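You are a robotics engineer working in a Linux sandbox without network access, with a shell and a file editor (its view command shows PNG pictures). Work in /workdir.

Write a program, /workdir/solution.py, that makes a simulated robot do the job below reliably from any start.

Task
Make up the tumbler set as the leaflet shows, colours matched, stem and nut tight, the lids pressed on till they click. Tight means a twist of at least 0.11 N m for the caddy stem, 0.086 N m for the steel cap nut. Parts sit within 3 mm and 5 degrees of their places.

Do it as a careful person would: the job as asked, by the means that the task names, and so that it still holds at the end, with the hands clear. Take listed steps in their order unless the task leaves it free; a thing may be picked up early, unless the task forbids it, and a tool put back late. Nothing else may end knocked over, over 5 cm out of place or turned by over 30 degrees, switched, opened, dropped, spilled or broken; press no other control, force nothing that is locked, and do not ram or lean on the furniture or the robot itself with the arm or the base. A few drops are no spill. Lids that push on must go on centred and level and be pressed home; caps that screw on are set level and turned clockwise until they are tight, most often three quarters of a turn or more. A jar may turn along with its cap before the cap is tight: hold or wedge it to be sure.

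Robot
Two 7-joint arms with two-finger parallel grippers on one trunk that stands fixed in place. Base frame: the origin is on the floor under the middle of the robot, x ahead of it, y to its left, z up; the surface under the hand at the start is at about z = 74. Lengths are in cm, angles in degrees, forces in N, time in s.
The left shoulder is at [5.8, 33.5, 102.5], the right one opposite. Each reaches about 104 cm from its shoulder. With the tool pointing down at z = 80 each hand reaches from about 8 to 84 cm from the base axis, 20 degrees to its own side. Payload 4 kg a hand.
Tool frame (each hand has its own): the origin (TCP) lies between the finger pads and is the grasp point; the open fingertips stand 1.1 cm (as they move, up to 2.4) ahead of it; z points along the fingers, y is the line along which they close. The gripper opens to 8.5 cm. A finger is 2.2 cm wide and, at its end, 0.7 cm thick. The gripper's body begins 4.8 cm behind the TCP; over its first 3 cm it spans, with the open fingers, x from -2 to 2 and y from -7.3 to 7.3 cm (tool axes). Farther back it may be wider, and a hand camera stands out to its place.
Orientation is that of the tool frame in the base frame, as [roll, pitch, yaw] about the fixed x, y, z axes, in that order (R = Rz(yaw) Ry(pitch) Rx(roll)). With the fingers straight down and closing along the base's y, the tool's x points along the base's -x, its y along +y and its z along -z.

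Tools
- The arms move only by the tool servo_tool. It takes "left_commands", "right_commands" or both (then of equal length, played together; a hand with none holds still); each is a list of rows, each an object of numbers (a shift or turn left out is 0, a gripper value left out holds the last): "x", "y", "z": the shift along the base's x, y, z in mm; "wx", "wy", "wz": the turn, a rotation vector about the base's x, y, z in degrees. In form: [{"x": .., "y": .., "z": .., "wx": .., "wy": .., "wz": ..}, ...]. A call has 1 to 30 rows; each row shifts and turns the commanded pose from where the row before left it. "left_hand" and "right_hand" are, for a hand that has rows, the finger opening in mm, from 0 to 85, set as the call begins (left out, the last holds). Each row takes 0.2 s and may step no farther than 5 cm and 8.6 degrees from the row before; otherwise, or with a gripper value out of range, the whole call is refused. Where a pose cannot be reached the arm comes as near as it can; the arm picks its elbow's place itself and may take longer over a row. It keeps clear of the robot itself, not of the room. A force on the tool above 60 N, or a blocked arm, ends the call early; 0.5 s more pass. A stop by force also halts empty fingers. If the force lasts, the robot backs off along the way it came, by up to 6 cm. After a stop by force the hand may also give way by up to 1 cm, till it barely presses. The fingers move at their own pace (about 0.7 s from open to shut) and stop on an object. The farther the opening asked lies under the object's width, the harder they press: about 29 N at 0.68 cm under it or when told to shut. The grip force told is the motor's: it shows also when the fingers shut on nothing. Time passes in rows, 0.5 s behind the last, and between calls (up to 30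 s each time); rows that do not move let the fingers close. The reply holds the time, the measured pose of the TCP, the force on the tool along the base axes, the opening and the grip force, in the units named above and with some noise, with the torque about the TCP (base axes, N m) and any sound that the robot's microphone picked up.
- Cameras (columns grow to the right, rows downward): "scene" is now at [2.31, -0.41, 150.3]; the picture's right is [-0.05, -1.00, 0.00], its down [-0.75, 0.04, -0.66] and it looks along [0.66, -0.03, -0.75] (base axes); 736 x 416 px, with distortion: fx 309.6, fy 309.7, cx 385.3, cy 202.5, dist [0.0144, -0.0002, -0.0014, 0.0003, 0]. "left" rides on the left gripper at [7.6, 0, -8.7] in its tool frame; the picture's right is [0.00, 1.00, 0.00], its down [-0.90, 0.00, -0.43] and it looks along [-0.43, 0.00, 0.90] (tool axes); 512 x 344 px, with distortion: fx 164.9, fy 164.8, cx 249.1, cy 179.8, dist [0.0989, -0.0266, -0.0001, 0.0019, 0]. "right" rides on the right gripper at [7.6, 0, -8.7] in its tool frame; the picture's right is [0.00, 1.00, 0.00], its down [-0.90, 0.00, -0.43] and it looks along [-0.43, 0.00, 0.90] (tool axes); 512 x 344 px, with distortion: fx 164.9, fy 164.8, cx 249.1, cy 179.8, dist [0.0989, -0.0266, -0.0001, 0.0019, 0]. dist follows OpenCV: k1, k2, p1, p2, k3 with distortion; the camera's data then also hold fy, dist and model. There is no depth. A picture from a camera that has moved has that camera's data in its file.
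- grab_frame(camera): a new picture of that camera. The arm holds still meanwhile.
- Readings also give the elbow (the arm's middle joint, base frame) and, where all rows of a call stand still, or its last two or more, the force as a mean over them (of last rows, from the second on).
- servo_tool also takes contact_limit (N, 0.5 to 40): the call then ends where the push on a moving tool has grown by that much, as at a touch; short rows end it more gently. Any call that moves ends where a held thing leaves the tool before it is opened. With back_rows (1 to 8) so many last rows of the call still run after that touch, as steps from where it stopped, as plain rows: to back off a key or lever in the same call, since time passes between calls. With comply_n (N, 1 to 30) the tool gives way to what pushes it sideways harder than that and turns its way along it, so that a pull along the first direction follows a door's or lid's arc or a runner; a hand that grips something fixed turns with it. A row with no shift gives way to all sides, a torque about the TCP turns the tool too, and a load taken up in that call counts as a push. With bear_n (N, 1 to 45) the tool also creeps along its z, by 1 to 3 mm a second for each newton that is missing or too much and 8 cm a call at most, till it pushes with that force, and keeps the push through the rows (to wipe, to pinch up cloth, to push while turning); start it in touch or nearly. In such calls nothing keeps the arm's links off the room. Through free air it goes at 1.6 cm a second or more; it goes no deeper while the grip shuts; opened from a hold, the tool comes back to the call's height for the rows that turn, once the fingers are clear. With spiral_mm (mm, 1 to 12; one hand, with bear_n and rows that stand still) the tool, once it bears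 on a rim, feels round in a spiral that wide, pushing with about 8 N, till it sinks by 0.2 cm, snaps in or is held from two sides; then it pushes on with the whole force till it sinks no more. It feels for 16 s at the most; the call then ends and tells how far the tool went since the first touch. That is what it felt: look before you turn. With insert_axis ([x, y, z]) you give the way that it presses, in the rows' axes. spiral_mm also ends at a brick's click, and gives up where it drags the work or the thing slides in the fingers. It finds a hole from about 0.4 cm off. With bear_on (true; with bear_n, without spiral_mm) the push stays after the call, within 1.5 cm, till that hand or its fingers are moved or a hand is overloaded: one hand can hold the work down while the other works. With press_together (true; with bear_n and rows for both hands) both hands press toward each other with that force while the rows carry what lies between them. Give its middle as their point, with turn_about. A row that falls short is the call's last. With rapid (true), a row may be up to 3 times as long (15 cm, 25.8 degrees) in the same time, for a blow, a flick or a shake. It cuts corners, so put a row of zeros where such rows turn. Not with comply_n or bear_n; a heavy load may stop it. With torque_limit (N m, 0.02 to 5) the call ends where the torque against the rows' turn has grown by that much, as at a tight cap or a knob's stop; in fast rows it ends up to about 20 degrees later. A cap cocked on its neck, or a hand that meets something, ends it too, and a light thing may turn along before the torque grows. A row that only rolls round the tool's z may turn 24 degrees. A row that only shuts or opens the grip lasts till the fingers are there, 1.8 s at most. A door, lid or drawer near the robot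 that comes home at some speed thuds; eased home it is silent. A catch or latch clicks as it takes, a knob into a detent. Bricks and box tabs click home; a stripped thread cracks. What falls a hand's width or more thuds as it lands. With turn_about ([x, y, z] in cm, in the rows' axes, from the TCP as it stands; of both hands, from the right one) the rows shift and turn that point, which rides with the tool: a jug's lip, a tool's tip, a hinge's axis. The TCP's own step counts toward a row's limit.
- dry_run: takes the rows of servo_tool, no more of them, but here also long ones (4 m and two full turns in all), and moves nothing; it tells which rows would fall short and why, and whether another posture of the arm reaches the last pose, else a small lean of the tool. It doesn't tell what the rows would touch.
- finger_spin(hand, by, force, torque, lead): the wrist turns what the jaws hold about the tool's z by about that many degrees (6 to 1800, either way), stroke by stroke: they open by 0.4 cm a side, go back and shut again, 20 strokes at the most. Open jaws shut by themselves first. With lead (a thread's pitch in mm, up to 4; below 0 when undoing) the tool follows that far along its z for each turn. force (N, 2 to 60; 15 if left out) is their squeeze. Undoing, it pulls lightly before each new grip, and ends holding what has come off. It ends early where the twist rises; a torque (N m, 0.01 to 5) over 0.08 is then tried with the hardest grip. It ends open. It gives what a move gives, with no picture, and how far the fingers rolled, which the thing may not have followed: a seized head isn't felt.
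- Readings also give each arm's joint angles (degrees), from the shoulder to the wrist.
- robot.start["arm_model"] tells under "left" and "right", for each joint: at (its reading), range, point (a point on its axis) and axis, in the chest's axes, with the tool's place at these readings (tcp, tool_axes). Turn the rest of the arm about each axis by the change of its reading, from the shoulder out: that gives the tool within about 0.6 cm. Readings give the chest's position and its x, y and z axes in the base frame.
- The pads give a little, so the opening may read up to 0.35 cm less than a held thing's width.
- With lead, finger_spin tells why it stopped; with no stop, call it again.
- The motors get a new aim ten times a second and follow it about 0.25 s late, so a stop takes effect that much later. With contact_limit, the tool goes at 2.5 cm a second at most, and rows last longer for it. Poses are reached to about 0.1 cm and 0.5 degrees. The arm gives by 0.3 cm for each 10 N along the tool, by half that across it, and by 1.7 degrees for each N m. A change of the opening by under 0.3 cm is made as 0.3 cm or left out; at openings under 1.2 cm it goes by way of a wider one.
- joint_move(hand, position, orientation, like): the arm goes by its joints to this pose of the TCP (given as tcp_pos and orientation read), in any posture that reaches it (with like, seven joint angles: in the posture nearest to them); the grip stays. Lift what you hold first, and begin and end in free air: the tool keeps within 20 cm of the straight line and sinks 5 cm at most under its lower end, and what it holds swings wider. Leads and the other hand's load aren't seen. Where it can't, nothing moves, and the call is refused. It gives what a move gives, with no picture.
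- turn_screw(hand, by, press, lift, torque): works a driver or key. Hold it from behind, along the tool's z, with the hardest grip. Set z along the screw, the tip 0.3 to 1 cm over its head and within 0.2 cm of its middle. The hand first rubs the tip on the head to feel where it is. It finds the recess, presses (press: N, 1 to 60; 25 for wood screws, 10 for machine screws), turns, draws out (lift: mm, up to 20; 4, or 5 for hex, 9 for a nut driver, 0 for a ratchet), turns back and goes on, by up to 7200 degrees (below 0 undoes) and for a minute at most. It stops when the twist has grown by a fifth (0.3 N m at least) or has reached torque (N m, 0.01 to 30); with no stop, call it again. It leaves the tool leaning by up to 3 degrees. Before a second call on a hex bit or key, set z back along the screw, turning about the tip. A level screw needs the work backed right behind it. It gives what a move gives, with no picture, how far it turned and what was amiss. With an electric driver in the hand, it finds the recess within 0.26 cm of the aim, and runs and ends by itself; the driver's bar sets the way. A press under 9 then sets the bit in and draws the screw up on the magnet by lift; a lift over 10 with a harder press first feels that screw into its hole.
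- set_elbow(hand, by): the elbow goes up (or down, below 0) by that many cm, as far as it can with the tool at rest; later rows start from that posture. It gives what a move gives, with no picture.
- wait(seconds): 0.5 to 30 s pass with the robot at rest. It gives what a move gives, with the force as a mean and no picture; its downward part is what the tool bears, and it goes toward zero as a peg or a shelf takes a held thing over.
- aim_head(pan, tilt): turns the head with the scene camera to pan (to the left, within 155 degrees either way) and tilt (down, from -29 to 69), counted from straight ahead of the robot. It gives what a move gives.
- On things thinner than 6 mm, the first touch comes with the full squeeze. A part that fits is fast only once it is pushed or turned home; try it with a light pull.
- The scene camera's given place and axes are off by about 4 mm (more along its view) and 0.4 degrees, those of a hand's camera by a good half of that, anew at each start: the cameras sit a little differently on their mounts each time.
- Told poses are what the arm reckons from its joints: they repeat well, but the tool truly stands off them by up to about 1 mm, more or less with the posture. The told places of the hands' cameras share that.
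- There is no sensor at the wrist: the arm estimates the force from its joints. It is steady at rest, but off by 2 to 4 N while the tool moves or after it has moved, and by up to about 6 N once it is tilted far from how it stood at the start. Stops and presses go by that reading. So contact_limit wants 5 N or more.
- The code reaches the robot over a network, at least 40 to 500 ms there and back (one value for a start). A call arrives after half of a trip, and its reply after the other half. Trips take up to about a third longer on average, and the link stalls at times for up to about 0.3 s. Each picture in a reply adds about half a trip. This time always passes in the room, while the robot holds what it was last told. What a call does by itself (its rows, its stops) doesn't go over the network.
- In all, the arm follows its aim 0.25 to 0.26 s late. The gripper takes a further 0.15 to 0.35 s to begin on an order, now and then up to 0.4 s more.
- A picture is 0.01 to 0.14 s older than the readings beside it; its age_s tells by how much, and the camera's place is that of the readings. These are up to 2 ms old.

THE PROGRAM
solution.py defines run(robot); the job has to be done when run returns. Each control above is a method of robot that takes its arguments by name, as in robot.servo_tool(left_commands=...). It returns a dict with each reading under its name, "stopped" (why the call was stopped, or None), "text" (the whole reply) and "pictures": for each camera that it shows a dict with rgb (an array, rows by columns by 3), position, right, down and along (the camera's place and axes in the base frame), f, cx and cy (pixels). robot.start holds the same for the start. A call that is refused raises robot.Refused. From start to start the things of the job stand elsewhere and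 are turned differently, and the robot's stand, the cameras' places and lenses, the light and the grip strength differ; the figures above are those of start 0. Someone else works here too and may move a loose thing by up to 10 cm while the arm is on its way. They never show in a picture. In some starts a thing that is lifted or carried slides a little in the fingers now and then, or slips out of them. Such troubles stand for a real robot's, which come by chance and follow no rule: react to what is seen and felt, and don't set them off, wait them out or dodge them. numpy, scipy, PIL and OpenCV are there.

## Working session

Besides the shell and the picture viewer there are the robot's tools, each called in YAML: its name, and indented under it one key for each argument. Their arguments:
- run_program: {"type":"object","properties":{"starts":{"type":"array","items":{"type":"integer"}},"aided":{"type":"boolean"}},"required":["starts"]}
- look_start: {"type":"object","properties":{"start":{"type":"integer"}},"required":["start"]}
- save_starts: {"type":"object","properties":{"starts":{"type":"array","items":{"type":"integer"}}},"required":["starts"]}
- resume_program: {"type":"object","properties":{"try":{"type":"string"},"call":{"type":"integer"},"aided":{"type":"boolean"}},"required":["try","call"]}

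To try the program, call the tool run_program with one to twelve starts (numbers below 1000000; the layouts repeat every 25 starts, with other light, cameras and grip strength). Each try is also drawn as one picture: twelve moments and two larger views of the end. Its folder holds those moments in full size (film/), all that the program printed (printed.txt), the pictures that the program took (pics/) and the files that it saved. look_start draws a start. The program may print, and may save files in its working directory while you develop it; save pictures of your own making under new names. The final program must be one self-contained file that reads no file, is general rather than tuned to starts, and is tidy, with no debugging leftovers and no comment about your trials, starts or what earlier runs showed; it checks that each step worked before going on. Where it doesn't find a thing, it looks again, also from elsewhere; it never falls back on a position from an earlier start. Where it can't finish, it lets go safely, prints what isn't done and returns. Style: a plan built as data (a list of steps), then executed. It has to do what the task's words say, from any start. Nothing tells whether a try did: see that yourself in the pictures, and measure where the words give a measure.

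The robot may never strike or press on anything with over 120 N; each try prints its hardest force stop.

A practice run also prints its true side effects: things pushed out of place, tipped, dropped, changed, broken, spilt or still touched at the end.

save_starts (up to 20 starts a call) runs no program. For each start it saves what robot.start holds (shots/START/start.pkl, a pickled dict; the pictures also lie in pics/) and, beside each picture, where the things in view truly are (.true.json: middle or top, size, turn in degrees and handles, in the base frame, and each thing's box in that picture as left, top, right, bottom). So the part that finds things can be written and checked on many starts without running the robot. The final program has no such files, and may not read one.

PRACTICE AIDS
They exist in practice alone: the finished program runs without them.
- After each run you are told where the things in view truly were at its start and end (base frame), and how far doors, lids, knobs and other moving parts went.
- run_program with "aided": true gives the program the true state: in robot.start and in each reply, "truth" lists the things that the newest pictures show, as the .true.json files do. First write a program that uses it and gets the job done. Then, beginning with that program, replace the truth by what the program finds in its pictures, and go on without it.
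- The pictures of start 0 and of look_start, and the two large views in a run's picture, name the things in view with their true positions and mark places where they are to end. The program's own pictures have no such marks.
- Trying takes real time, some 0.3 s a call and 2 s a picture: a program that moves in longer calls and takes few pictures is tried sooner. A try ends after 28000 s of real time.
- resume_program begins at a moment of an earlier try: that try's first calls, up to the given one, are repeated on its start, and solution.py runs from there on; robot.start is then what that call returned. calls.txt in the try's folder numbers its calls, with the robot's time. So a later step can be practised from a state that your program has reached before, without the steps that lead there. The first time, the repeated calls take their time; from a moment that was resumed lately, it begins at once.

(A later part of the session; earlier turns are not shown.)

View /tmp/a.png

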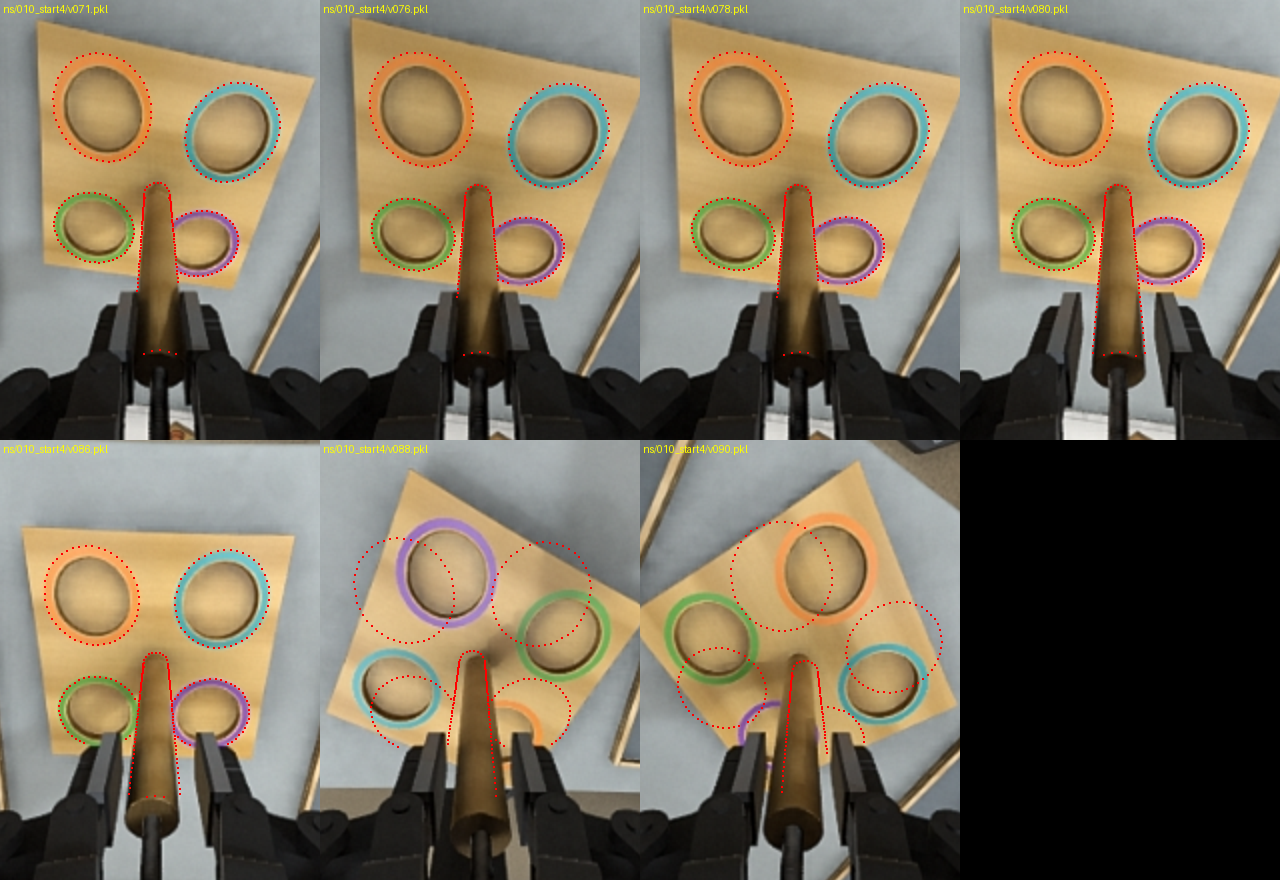

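```bash
cd /workdir && wc -l src/*.py dev/*.py && cat src/10_head.py
```

```text
  257 src/10_head.py
  378 src/20_vision.py
  241 src/30_arm.py
  106 src/40_room.py
   53 src/50_bench.py
  285 src/60_job.py
   32 dev/base0.py
   24 dev/cam.py
   30 dev/e1.py
   14 dev/e2.py
   14 dev/e3.py
   47 dev/fake.py
   15 dev/kin.py
   43 dev/lib.py
   22 dev/meas.py
   17 dev/mont.py
    8 dev/show.py
   37 dev/t_plan.py
   14 dev/t_scene.py
   43 dev/tail_exp.py
    9 dev/truths.py
 1689 total
"""Make up the tumbler set: stem, grip, nut, boots, tumblers, lids and straws, in the leaflet's order.

Lengths are in cm, angles in degrees, forces in N; places are in the base frame unless said otherwise.
"""
import math
from dataclasses import dataclass, field, replace
from itertools import permutations

import cv2
import numpy as np
from scipy.ndimage import gaussian_filter1d
from scipy.spatial.transform import Rotation

# ----------------------------------------------------------------------------------------------
# What the kit and the robot measure
# ----------------------------------------------------------------------------------------------

TABLE = 74.0
TRAY_FLOOR = TABLE + 0.6
TRAY_RIM = TABLE + 1.25
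TRAY_HALF = np.array([15.2, 14.2])
CADDY_TOP = TABLE + 2.2
CADDY_HALF = 8.5
WELLS = 4.4 * np.array([[1, 1, 0], [1, -1, 0], [-1, -1, 0], [-1, 1, 0]])
RING_RADIUS = 3.17
STUD_HEIGHT = 1.1
COLOURS = ("purple", "green", "orange", "teal")
UP = np.array([0.0, 0.0, 1.0])


@dataclass(frozen=True)
class Shape:
    """A round part: its solid sections (radius, bottom, top) and the circles (radius, height) that show as edges."""
    sections: tuple
    circles: tuple

    @property
    def radius(self):
        return max(section[0] for section in self.sections)

    @property
    def height(self):
        return self.sections[-1][2]


SHAPES = {
    "stem": Shape(((0.9, 0, 15.0), (0.25, 15.0, 17.9)), ((0.9, 0), (0.9, 15.0), (0.22, 17.9))),
    "grip": Shape(((2.2, 0, 1.8),), ((2.2, 0), (2.17, 1.77), (0.35, 1.8))),
    "nut": Shape(((0.9, 0, 1.2), (0.6, 1.2, 1.5)), ((0.9, 0), (0.85, 1.25))),
    "boot": Shape(((2.5, 0, 2.6),), ((2.48, 0), (2.5, 2.58), (2.16, 2.58))),
    "tumbler": Shape(((2.1, 0, 9.5),), ((2.08, 0), (1.77, 9.5))),
    "lid": Shape(((1.75, 0, 0.7), (2.2, 0.7, 1.7)), ((2.2, 0.7), (2.16, 1.66), (0.52, 1.7))),
    "straw": Shape(((0.4, 0, 11.6), (0.6, 11.6, 14.2)), ((0.4, 0), (0.6, 11.6), (0.6, 14.2), (0.3, 14.2))),
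    "holder": Shape(((1.1, 0, 3.4),), ((1.1, 0), (1.1, 3.4))),
}

# Hue, saturation and brightness (as a multiple of the table's) after white balance.
TINTS = {
    "purple": ((255, 305), (0.22, 2), (0.2, 9)),
    "green": ((78, 135), (0.22, 2), (0.2, 9)),
    "teal": ((158, 198), (0.24, 2), (0.2, 9)),
    "orange": ((12, 35), (0.56, 2), (0.3, 9)),
    "brown": ((8, 29), (0.28, 0.7), (0.25, 1.45)),
    "wood": ((29, 52), (0.26, 0.8), (0.5, 9)),
}


class Trouble(Exception):
    """A step did not work out; it may be tried again."""


def turn(vector):
    """The rotation matrix of a rotation vector in degrees."""
    return Rotation.from_rotvec(vector, degrees=True).as_matrix()


def unit(vector):
    return vector / np.maximum(np.linalg.norm(vector, axis=-1, keepdims=True), 1e-9)


def wrap(angle):
    return (angle + 180.0) % 360.0 - 180.0


def flat(vector):
    """The horizontal length of a vector, or of each of many."""
    return np.linalg.norm(np.asarray(vector)[..., :2], axis=-1)


def ring(count):
    """Horizontal unit vectors spread evenly round a circle."""
    angles = (np.arange(count) + 0.5) * 2 * math.pi / count
    return np.stack([np.cos(angles), np.sin(angles), np.zeros(count)], axis=1)


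def grid(*axes):
    return np.stack(np.meshgrid(*axes, indexing="ij"), axis=-1).reshape(-1, len(axes))


def steps(half, step):
    """Evenly spaced values from about -half to half, zero among them."""
    count = int(round(half / step))
    return np.arange(-count, count + 1) * step


def tip_reach(width):
    """How far the fingertips stand ahead of the TCP at an opening."""
    return 1.1 + 0.94 * (math.sqrt(5.715 ** 2 - (width / 2 - 0.5) ** 2) - 4.31)


def hand_boxes(width):
    """The gripper at an opening, as boxes (lower corner, upper corner) in the tool frame."""
    half, tip = width / 2, tip_reach(width)
    finger = [((-1.1, half, tip - 1.5), (1.1, half + 0.8, tip)),
              ((-1.1, half, tip - 3.8), (1.1, half + 1.2, tip - 1.5)),
              ((-1.8, half - 0.2, tip - 5.2), (1.8, half + 3.2, tip - 3.8)),
              ((-2.0, max(half - 1.6, 0), -7.8), (2.0, min(half + 4.4, 7.3), tip - 5.2))]
    mirrored = [((lo[0], -hi[1], lo[2]), (hi[0], -lo[1], hi[2])) for lo, hi in finger]
    body = [((-2.0, -3.6, -7.8), (2.0, 3.6, -4.8)),
            ((-2.0, -7.3, -10.3), (2.0, 7.3, -6.8)),
            ((-5.9, -2.3, -12.2), (-3.0, 2.3, -8.3)),
            ((-3.8, -2.2, -22.0), (3.8, 2.2, -10.2)),
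            ((-2.2, -3.8, -22.0), (2.2, 3.8, -10.2)),
            ((-4.8, -6.0, -36.0), (4.8, 6.0, -21.0)),
            ((3.0, -4.7, -17.5), (8.5, 4.7, -13.5)),
            ((5.7, -2.3, -11.8), (10.4, 2.3, -7.8))]
    return np.array(finger + mirrored + body, float)


@dataclass
class Pose:
    pos: np.ndarray
    rot: np.ndarray = field(default_factory=lambda: np.eye(3))

    @property
    def axis(self):
        return self.rot[:, 2]

    @property
    def tilt(self):
        return math.degrees(math.acos(np.clip(self.axis[2], -1, 1)))

    @property
    def yaw(self):
        return math.degrees(math.atan2(self.rot[1, 0], self.rot[0, 0]))

    def place(self, local):
        return np.asarray(local, float) @ self.rot.T + self.pos

    def local(self, points):
        return (np.asarray(points, float) - self.pos) @ self.rot

    def inverse(self):
        return Pose(-self.pos @ self.rot, self.rot.T)

    def shifted(self, by):
        return Pose(self.pos + by, self.rot)

    def __matmul__(self, other):
        return Pose(self.place(other.pos), self.rot @ other.rot)


@dataclass(eq=False)
class Part:
    """A round part; its pose has the origin in the middle of its foot and z along its axis."""
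    kind: str
    colour: str
    pose: Pose = None
    fitted: bool = False

    @property
    def shape(self):
        return SHAPES[self.kind]

    @property
    def name(self):
        return f"{self.colour} {self.kind}" if self.colour in COLOURS else self.kind

    def outline(self, eye):
        """Points on the edges that may show from the eye, and their tangents, in the part's frame."""
        points, tangents = [], []
        for radius, height in self.shape.circles:
            spokes = ring(max(12, int(radius * 24)))
            points.append(spokes * radius + UP * height)
            tangents.append(np.cross(UP, spokes))
        bearing = math.atan2(eye[1], eye[0])
        for radius, bottom, top in self.shape.sections:
            if flat(eye) > 1.2 * radius and top - bottom > 0.5:
                heights = np.arange(bottom + 0.2, top - 0.1, 0.3)[:, None]
                for side in (-1, 1):
                    angle = bearing + side * math.acos(radius / flat(eye))
                    points.append(radius * np.array([math.cos(angle), math.sin(angle), 0]) + UP * heights)
                    tangents.append(UP + 0 * heights)
        points, tangents = np.concatenate(points), np.concatenate(tangents)
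        shown = ~self.blocks(points, eye, -0.07)
        return points[shown], tangents[shown]

    def hulls(self, margin):
        """Sets of points whose convex hulls make up the part."""
        return [self.pose.place(np.concatenate([ring(16) * (radius + margin) + UP * z for z in (bottom, top)]))
                for radius, bottom, top in self.shape.sections]

    def skin(self):
        """Points spread over the part's surface."""
        return self.pose.place(np.concatenate([
            ring(max(3, int(radius * 8))) * radius + UP * z for radius, bottom, top in self.shape.sections
            for z in np.linspace(bottom, top, int((top - bottom) / 0.9) + 2)] + [[UP * self.shape.height]]))

    def blocks(self, points, eye, margin):
        """Which of the points (in the part's frame) the part hides from the eye."""
        rays = eye - points
        rise = np.where(abs(rays[:, 2]) < 1e-6, 1e-6, rays[:, 2])
        nearest = -np.sum(points[:, :2] * rays[:, :2], axis=1) / np.maximum(flat(rays) ** 2, 1e-9)
        hidden = np.zeros(len(points), bool)
        for radius, bottom, top in self.shape.sections:
            ends = (np.array([[bottom - margin], [top + margin]]) - points[:, 2]) / rise
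            first, last = np.maximum(ends.min(axis=0), 0), np.minimum(ends.max(axis=0), 1)
            closest = points + np.minimum(np.maximum(nearest, first), last)[:, None] * rays
            hidden |= (first < last) & (flat(closest) < radius + margin)
        return hidden


@dataclass(eq=False)
class Caddy:
    """The wooden base; its pose has the origin in the middle of its top."""
    pose: Pose
    colours: tuple = ()

    def well(self, colour):
        return self.pose.place(WELLS[self.colours.index(colour)])

    @staticmethod
    def outline(eye):
        spokes = ring(48)
        points = np.concatenate([well + RING_RADIUS * spokes for well in WELLS])
        return points, np.tile(np.cross(UP, spokes), (len(WELLS), 1))

    def hulls(self, margin):
        sides = np.linspace(-1, 1, 5) * (CADDY_HALF + margin)
        return [self.pose.place(grid(sides, sides, [TABLE - CADDY_TOP, 0]))]

    def skin(self):
        return self.pose.place([UP * STUD_HEIGHT])

    @staticmethod
    def blocks(points, eye, margin):
        """Which of the points (in the caddy's frame) lie under its top as seen from the eye."""
        crossing = points + (eye - points) * (-points[:, 2] / (eye[2] - points[:, 2]))[:, None]
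        return (points[:, 2] < margin) & (abs(crossing[:, :2]).max(axis=1) < CADDY_HALF + margin)


def square_outline(half, step):
    """Points along the sides of a rectangle with these half lengths."""
    along_x, along_y = np.arange(-half[0], half[0], step), np.arange(-half[1], half[1], step)
    return np.concatenate([grid(along_x, [-half[1], half[1]], [0]), grid([-half[0], half[0]], along_y, [0])])
```

```bash
cd /workdir && cat src/20_vision.py
```

```text
# ----------------------------------------------------------------------------------------------
# Pictures
# ----------------------------------------------------------------------------------------------

class View:
    """One picture with its camera. `mount` corrects the told camera pose; `hand` is (tool pose, opening)."""

    def __init__(self, picture, mount=None, hand=None, balance=None):
        self.image = picture["rgb"].astype(np.float32)
        left, _, right = np.linalg.svd(np.array([picture["right"], picture["down"], picture["along"]], float).T)
        self.told = Pose(np.array(picture["position"], float), left @ right)
        self.pose = self.told @ mount if mount else self.told
        self.focal = np.array([picture["f"], picture.get("fy", picture["f"])])
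        self.centre = np.array([picture["cx"], picture["cy"]])
        self.lens = np.array(picture.get("dist", np.zeros(5)), float)
        self.hand = hand
        self.smooth = cv2.GaussianBlur(self.image, (0, 0), 0.7)
        greys = self.read(self.smooth, grid(np.arange(46.0, 84), np.arange(-55.0, 50), [TABLE]))
        greys = greys[(greys.min(axis=1) > 45) & (np.ptp(greys, axis=1) < 0.3 * greys.max(axis=1))]
        if len(greys) < 20:
            greys = np.full((1, 3), 120.0)
        self.balance = np.median(greys / greys.mean(axis=1, keepdims=True), axis=0) if balance is None else balance
        self.hsv = cv2.cvtColor((self.smooth / self.balance / np.median(greys)).astype(np.float32), cv2.COLOR_RGB2HSV)
        soft = cv2.GaussianBlur(self.image, (0, 0), 1.0)
        self.slopes = [cv2.Sobel(soft, cv2.CV_32F, 1 - k, k, scale=0.125) for k in (0, 1)]

    @property
    def eye(self):
        return self.pose.pos

    def project(self, points):
        """The pixels of points; those far outside the lens's field land outside the picture."""
        local = self.pose.local(points)
        plane = local[..., :2] / np.maximum(local[..., 2:], 1e-3)
        x, y = plane[..., 0], plane[..., 1]
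        square = np.minimum(x * x + y * y, 3.6)
        k1, k2, p1, p2, k3 = self.lens
        radial = 1 + square * (k1 + square * (k2 + square * k3))
        tangential = np.stack([2 * p1 * x * y + p2 * (square + 2 * x * x),
                               2 * p2 * x * y + p1 * (square + 2 * y * y)], axis=-1)
        bent = plane * radial[..., None] + np.where(square[..., None] < 3.6, tangential, 0)
        return np.clip(bent * self.focal + self.centre, -1e4, 1e4)

    @staticmethod
    def sample(image, pixels, method=cv2.INTER_LINEAR):
        """The image's values at an array of pixels."""
        listed = np.asarray(pixels, np.float32).reshape(-1, 2)
        padded = np.concatenate([listed, np.zeros((1024 - len(listed) % 1024, 2), np.float32)])
        values = cv2.remap(image, padded.reshape(-1, 1024, 2), None, method)
        return values.reshape(-1, *image.shape[2:])[:len(listed)].reshape(pixels.shape[:-1] + image.shape[2:])

    def read(self, image, points):
        return self.sample(image, self.project(points))

    def tint(self, colour):
        """For each pixel, from 0 to 1, how well it has that colour."""
        share = np.ones(self.hsv.shape[:2], np.float32)
        for channel, ((low, high), ramp) in enumerate(zip(TINTS[colour], (5.0, 0.1, 0.15))):
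            value = self.hsv[..., channel]
            share *= np.clip(np.minimum(value - low, high - value) / ramp + 0.5, 0, 1)
        return share

    def shows(self, points, others=(), margin=0.15):
        """Which of the points lie in the picture, hidden neither by the gripper nor by the other things."""
        listed = points.reshape(-1, 3)
        pixels = self.project(listed)
        shown = np.all((pixels > 3) & (pixels < np.array(self.image.shape[1::-1]) - 4), axis=1)
        if self.hand:
            tool, width = self.hand
            eye = tool.local(self.eye)
            rays = tool.local(listed) - eye
            rays = np.where(abs(rays) < 1e-6, 1e-6, rays)
            for low, high in hand_boxes(width)[:-3]:
                first, second = (low - 0.08 - eye) / rays, (high + 0.08 - eye) / rays
                enter, leave = np.minimum(first, second).max(axis=1), np.maximum(first, second).min(axis=1)
                shown &= ~((enter < leave) & (enter < 1.05) & (leave > 0))
        for other in others:
            shown &= ~other.blocks(other.pose.local(listed), other.pose.local(self.eye), margin)
        return shown.reshape(points.shape[:-1])

    def unexplained(self, others, margin=0.3):
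        """For each pixel, 1 where it shows neither the gripper nor one of the other things."""
        hulls = [hull for other in others for hull in other.hulls(margin)]
        if self.hand:
            tool, width = self.hand
            hulls += [tool.place(grid(*np.linspace(low - 0.1, high + 0.1, 4).T))
                      for low, high in hand_boxes(width)[:-5]]
        mask = np.ones(self.image.shape[:2], np.float32)
        for hull in hulls:
            hull = hull[self.pose.local(hull)[:, 2] > 1.0]
            if len(hull) > 2:
                cv2.fillConvexPoly(mask, cv2.convexHull(np.rint(self.project(hull)).astype(np.int32)), 0.0)
        return mask

    def edges(self, thing, pose, others):
        """The visible outline of a thing: points in its own frame, their pixels and the normals there."""
        points, tangents = thing.outline(pose.local(self.eye))
        shown = self.shows(pose.place(points), others)
        points, tangents = points[shown], tangents[shown]
        pixels = self.project(pose.place(points))
        along = unit(self.project(pose.place(points + 0.01 * tangents)) - pixels)
        return points, pixels, along[:, ::-1] * [1, -1]

    def edge_strength(self, pixels, normals):
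        """From 0 to 1, how strong an edge runs through each pixel, across its normal."""
        across = sum(self.sample(slope, pixels) * normals[..., k:k + 1] for k, slope in enumerate(self.slopes))
        strength = np.linalg.norm(across, axis=-1)
        return strength / (strength + 14.0)

    def trace(self, pixels, normals, reach):
        """The strongest edge within reach of each pixel along its normal: where it is, and a weight for it."""
        offsets = steps(reach + 1.5, 0.25)
        profiles = self.sample(self.image, pixels[:, None] + offsets[:, None] * normals[:, None], cv2.INTER_CUBIC)
        slope = 4 * np.linalg.norm(gaussian_filter1d(profiles, 2.4, axis=1, order=1, mode="nearest"), axis=2)
        before, middle, after = slope[:, :-2], slope[:, 1:-1], slope[:, 2:]
        offsets = offsets[1:-1]
        peaks = (middle > before) & (middle >= after) & (abs(offsets) <= reach)
        merit = peaks * middle * np.exp(-0.5 * (offsets / reach) ** 2)
        best = (np.arange(len(pixels)), merit.argmax(axis=1))
        bend = np.minimum(before[best] - 2 * middle[best] + after[best], -1e-6)
        found = offsets[best[1]] + np.clip(0.125 * (before[best] - after[best]) / bend, -0.25, 0.25)
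        return pixels + found[:, None] * normals, np.clip((middle[best] - 5) / 20, 0, 1) * peaks[best]


# ----------------------------------------------------------------------------------------------
# Measuring things by their edges
# ----------------------------------------------------------------------------------------------

@dataclass
class Freedom:
    """How a pose may change: about a pivot in the thing, by shifts and turns along `axes`, with these spreads."""
    spread: tuple
    axes: np.ndarray = field(default_factory=lambda: np.eye(3))
    pivot: np.ndarray = field(default_factory=lambda: np.zeros(3))

    def apply(self, pose, change):
        rot = turn(self.axes @ change[3:]) @ pose.rot
        return Pose(pose.place(self.pivot) + self.axes @ change[:3] - rot @ self.pivot, rot)


STANDING = Freedom((2, 2, 0.001, 0.001, 0.001, 0.001))
LYING_FLAT = Freedom((2, 2, 0.001, 0.001, 0.001, 10))


@dataclass
class Fit:
    """A measured pose, with the share of the visible outline that lies on edges and how many points that has."""
    pose: Pose
    support: float
    points: int

    @property
    def good(self):
        return self.support > 0.45 and self.points >= 20


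def best_match(views, thing, pose, changes, freedom=STANDING, others=()):
    """Of the given changes to a pose, the pose whose outline lies best on edges, and how well."""
    turns = Rotation.from_rotvec(changes[:, 3:] @ freedom.axes.T, degrees=True).as_matrix()
    total, count = np.zeros(len(changes)), 0
    for view in views:
        points, _, normals = view.edges(thing, pose, others)
        arms = (points - freedom.pivot) @ pose.rot.T
        moved = arms @ turns.transpose(0, 2, 1) + (pose.place(freedom.pivot) + changes[:, :3] @ freedom.axes.T)[:, None]
        total += view.edge_strength(view.project(moved), normals).sum(axis=1)
        count += len(points)
    return freedom.apply(pose, changes[total.argmax()]), total.max() / max(count, 1)


def solve(misfit, weights, values, spread):
    """Robust least squares of misfits in pixels, with values that are expected near zero."""
    for _ in range(4):
        now = misfit(values)
        slopes = np.stack([(misfit(values + 1e-3 * step) - now) / 1e-3 for step in np.eye(len(values))], axis=1)
        trust = weights / (1 + (now / 0.5) ** 2)
        values = values - np.linalg.solve(slopes.T @ (slopes * trust[:, None]) + np.diag(spread ** -2.0),
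                                          slopes.T @ (now * trust) + values / spread ** 2)
    return values


def measure(views, thing, start, freedom=STANDING, others=(), search=0.0, mount_spread=None):
    """Fit a thing's outline to the edges in the views, starting within `search` of a pose.

    With `mount_spread` the mount of the camera that took the views is fitted too, and the views take it on.
    """
    if search:
        near = steps(search, max(0.08, search / 12))
        start = best_match(views, thing, start, grid(near, near, [0], [0], [0], [0]), STANDING, others)[0]
    spread = np.array(freedom.spread + (mount_spread or ()), float)
    values = np.zeros(len(spread))

    def pose_for(trial):
        if mount_spread:
            for view in views:
                view.pose = view.told @ Pose(trial[6:9], turn(trial[9:]))
        return freedom.apply(start, trial[:6])

    def misfit(trial):
        pose = pose_for(trial)
        return np.concatenate([np.sum((view.project(pose.place(points)) - found) * normals, axis=1)
                               for view, points, found, normals, _ in traced])

    for reach in (5, 3, 2, 1.5) if mount_spread else (2.5, 1.5, 1.25):
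        current, traced = pose_for(values), []
        for view in views:
            points, pixels, normals = view.edges(thing, current, others)
            found, weights = view.trace(pixels, normals, reach)
            traced.append((view, points, found, normals, weights))
        weights = np.concatenate([entry[-1] for entry in traced])
        if len(weights) < 8:
            return Fit(start, 0.0, len(weights))
        values = solve(misfit, weights, values, spread)
    support = np.mean((abs(misfit(values)) < 0.8) & (weights > 0.1))
    return Fit(pose_for(values), float(support), len(weights))


# ----------------------------------------------------------------------------------------------
# Finding things by their colour and size
# ----------------------------------------------------------------------------------------------

WORK_AREA = (np.arange(44.0, 88.0, 0.4), np.arange(-70.0, 62.0, 0.4))


def from_above(view, layer, height):
    """A map of the work area at a height, read from a layer of the picture."""
    return view.read(layer.astype(np.float32), grid(*WORK_AREA, [height])).reshape(len(WORK_AREA[0]), -1)


def find_square(chart, inside, outside, height, yaws):
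    """The level pose at which the chart is high at the inside points and low at the outside points, and its score."""
    size = int(np.linalg.norm(outside, axis=1).max() / 0.4) + 2
    best = (None, 0.0)
    for yaw in yaws:
        kernel = np.zeros((2 * size + 1, 2 * size + 1), np.float32)
        for points, sign in ((inside, 1.0), (outside, -1.0)):
            cells = np.rint((points @ turn(UP * yaw).T)[:, :2] / 0.4).astype(int) + size
            np.add.at(kernel, tuple(cells.T), sign / len(points))
        score = cv2.filter2D(chart, -1, kernel, borderType=cv2.BORDER_CONSTANT)
        row, column = np.unravel_index(score.argmax(), score.shape)
        if score.max() > best[1]:
            best = (Pose(np.array([WORK_AREA[0][row], WORK_AREA[1][column], height]), turn(UP * yaw)), score.max())
    return best


def find_caddy(view):
    """The caddy, or None."""
    wood = from_above(view, np.maximum(view.tint("wood"), view.tint("orange")), CADDY_TOP)
    pose, score = find_square(wood, square_outline([8.0, 8.0], 0.2), square_outline([10.0, 9.4], 0.2), CADDY_TOP,
                              steps(44, 2))
    if score < 0.4:
        return None
    caddy = Caddy(pose)
    near = steps(1.4, 0.2)
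    pose = best_match([view], caddy, pose, grid(near, near, [0], [0], [0], steps(4, 2)))[0]
    caddy.pose = measure([view], caddy, pose, LYING_FLAT).pose
    return caddy


def ring_colours(view, caddy):
    """The colour of each well's ring: the four colours dealt out so that they suit the picture best."""
    shades = np.array([np.median(view.read(view.image, caddy.pose.place(well + 2.92 * ring(36))), axis=0)
                       for well in WELLS]) / view.balance
    shades = np.log(shades / shades.mean(axis=1, keepdims=True))
    looks = {"purple": (0.2, -0.8, 0.6), "green": (-0.1, 0.7, -0.6), "orange": (0.7, 0.0, -0.7),
             "teal": (-0.8, 0.3, 0.5)}
    return max(permutations(COLOURS), key=lambda order: np.sum(shades * [looks[colour] for colour in order]))


def find_tray(view, caddy, outward):
    """The pose of the tray to the left (1) or right (-1) of the caddy, known by its thin wooden rim, or None."""
    red, _, blue = (view.smooth / view.balance).transpose(2, 0, 1)
    warmth = from_above(view, (red - blue) / (red + blue + 20), TRAY_RIM)
    lines = np.clip(cv2.morphologyEx(warmth, cv2.MORPH_TOPHAT, np.ones((5, 5))) / 0.1, 0, 1)
    lines *= from_above(view, view.unexplained([caddy]), TRAY_RIM) * (outward * (WORK_AREA[1] - caddy.pose.pos[1]) > 0)
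    outside = np.concatenate([square_outline(TRAY_HALF + gap, 0.2) for gap in (-1.4, 1.4)])
    pose, score = find_square(lines.astype(np.float32), square_outline(TRAY_HALF, 0.2), outside, TRAY_RIM, steps(20, 1))
    return pose if score > 0.25 else None


def floor_at(places, trays):
    """The height of the tray or table under each place."""
    heights = np.full(len(places), TABLE)
    for tray in trays:
        heights[np.all(abs(tray.local(places)[:, :2]) < TRAY_HALF, axis=1)] = TRAY_FLOOR
    return heights


def probes(kind):
    """Points (away from the camera, sideways, up) of a standing part: in its colour, beside it, and in its hole."""
    radius, bottom, top = max(SHAPES[kind].sections)
    tall = top - bottom > 3
    heights = np.linspace(bottom + 0.3, top - (2.6 if kind == "tumbler" else 0.3), 8 if tall else 2)
    arc = ring(16)
    near, far = arc[arc[:, 0] < 0], arc[arc[:, 0] > 0]
    inside = [near[1:-1] * (radius - 0.3) + UP * height for height in heights]
    beside = [grid([0], [-radius - 0.5, radius + 0.5], heights), near * (radius + 0.5) + UP * bottom]
    hole = np.zeros((0, 3))
    if kind == "tumbler":
        hole = arc * 1.2 + UP * top
    else:
        inside.append(arc * (radius - 0.3) + UP * top)
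        beside.append(far * (radius + 0.5) + UP * top)
    if kind in ("lid", "grip"):
        hole = arc[::4] * 0.12 + UP * (top - 0.1)
    if kind == "boot":
        inside.append(arc * 0.4 + UP * top)
    return np.concatenate(inside), np.concatenate(beside), hole


def glint(view, feet, free):
    """For each foot place, how much it looks like bare steel: a grey highlight, darker all round; NaN if hidden."""
    top = feet + UP * (SHAPES["nut"].height - 0.2)
    layers = np.dstack([view.hsv[..., 2], view.hsv[..., 1], free])
    middle, around = view.read(layers, top), view.read(layers, top[:, None] + 0.85 * ring(10))
    contrast = (middle[:, 0] - around[..., 0].max(axis=1)) / np.maximum(middle[:, 0], 0.3)
    grey = np.clip((0.42 - np.maximum(middle[:, 1], np.median(around[..., 1], axis=1))) / 0.12, 0, 1)
    shown = (middle[:, 2] > 0.9) & (around[..., 2].mean(axis=1) > 0.75)
    return np.where(shown, np.clip(contrast / 0.25, 0, 1.5) * grey, np.nan)


def likeness(view, part, feet, free):
    """For each foot place, how much the free pixels look like the part standing there; NaN where it is hidden."""
    if part.kind == "nut":
        return glint(view, feet, free)
    away = unit((feet - view.eye) * [1, 1, 0])
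    frames = np.stack([away, np.cross(UP, away), UP + 0 * away], axis=1)
    layers = np.dstack([view.tint(part.colour) * free, view.hsv[..., 2] * free, free])

    def means(points):
        tint, bright, share = view.read(layers, feet[:, None] + points @ frames).mean(axis=1).T
        return tint / np.maximum(share, 0.01), bright / np.maximum(share, 0.01), share

    inside, beside, hole = probes(part.kind)
    filled, bright, share = means(inside)
    score = filled - 0.7 * means(beside)[0]
    if part.kind == "tumbler":
        _, in_mouth, mouth_share = means(hole)
        score = np.minimum(score / 0.85, 1) * (0.4 + 0.6 * np.clip((0.7 - in_mouth) / 0.4, 0, 1))
        share = np.minimum(2 * share, mouth_share)
    elif hole.size:
        score *= 0.8 + 0.2 * np.clip(2.5 * (1 - means(hole)[1] / np.maximum(bright, 0.01)), 0, 1)
    return np.where(share > 0.4, score * np.minimum(0.7 + 0.4 * share, 1), np.nan)


def spot(view, part, trays, others, around=None, within=1.2):
    """The pose where the standing part shows best, anywhere or around a place, and its score (NaN if hidden)."""
    free = view.unexplained(others)
    if around is None:
        feet = grid(*WORK_AREA, [TABLE])
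    else:
        near = steps(within, 0.2 if within < 3 else 0.3)
        feet = grid(near, near, [0]) + around
    feet[:, 2] = floor_at(feet, trays)
    if len(feet) > 1000 and part.colour in TINTS:
        tint = cv2.blur(view.tint(part.colour) * free, (5, 5))
        _, bottom, top = max(part.shape.sections)
        feet = feet[np.mean([view.read(tint, feet + UP * z) for z in np.linspace(bottom, top, 5)], axis=0) > 0.15]
    elif len(feet) <= 1000 and np.mean(np.isnan(likeness(view, part, feet[::7], free))) > 0.3:
        return None, math.nan
    scores = likeness(view, part, feet, free) if len(feet) else np.array([np.nan])
    if np.all(np.isnan(scores)):
        return None, math.nan
    return Pose(feet[np.nanargmax(scores)]), float(np.nanmax(scores))


def spot_all(view, parts, trays, others):
    """Find standing parts anywhere in a view, the clearest first; sets their poses and returns those found."""
    found = []
    for needed in (0.85, 0.72, 0.55):
        for part in parts:
            if part not in found:
                pose, score = spot(view, part, trays, list(others) + found)
                if score > needed:
                    part.pose = pose
                    found.append(part)
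    return found
```

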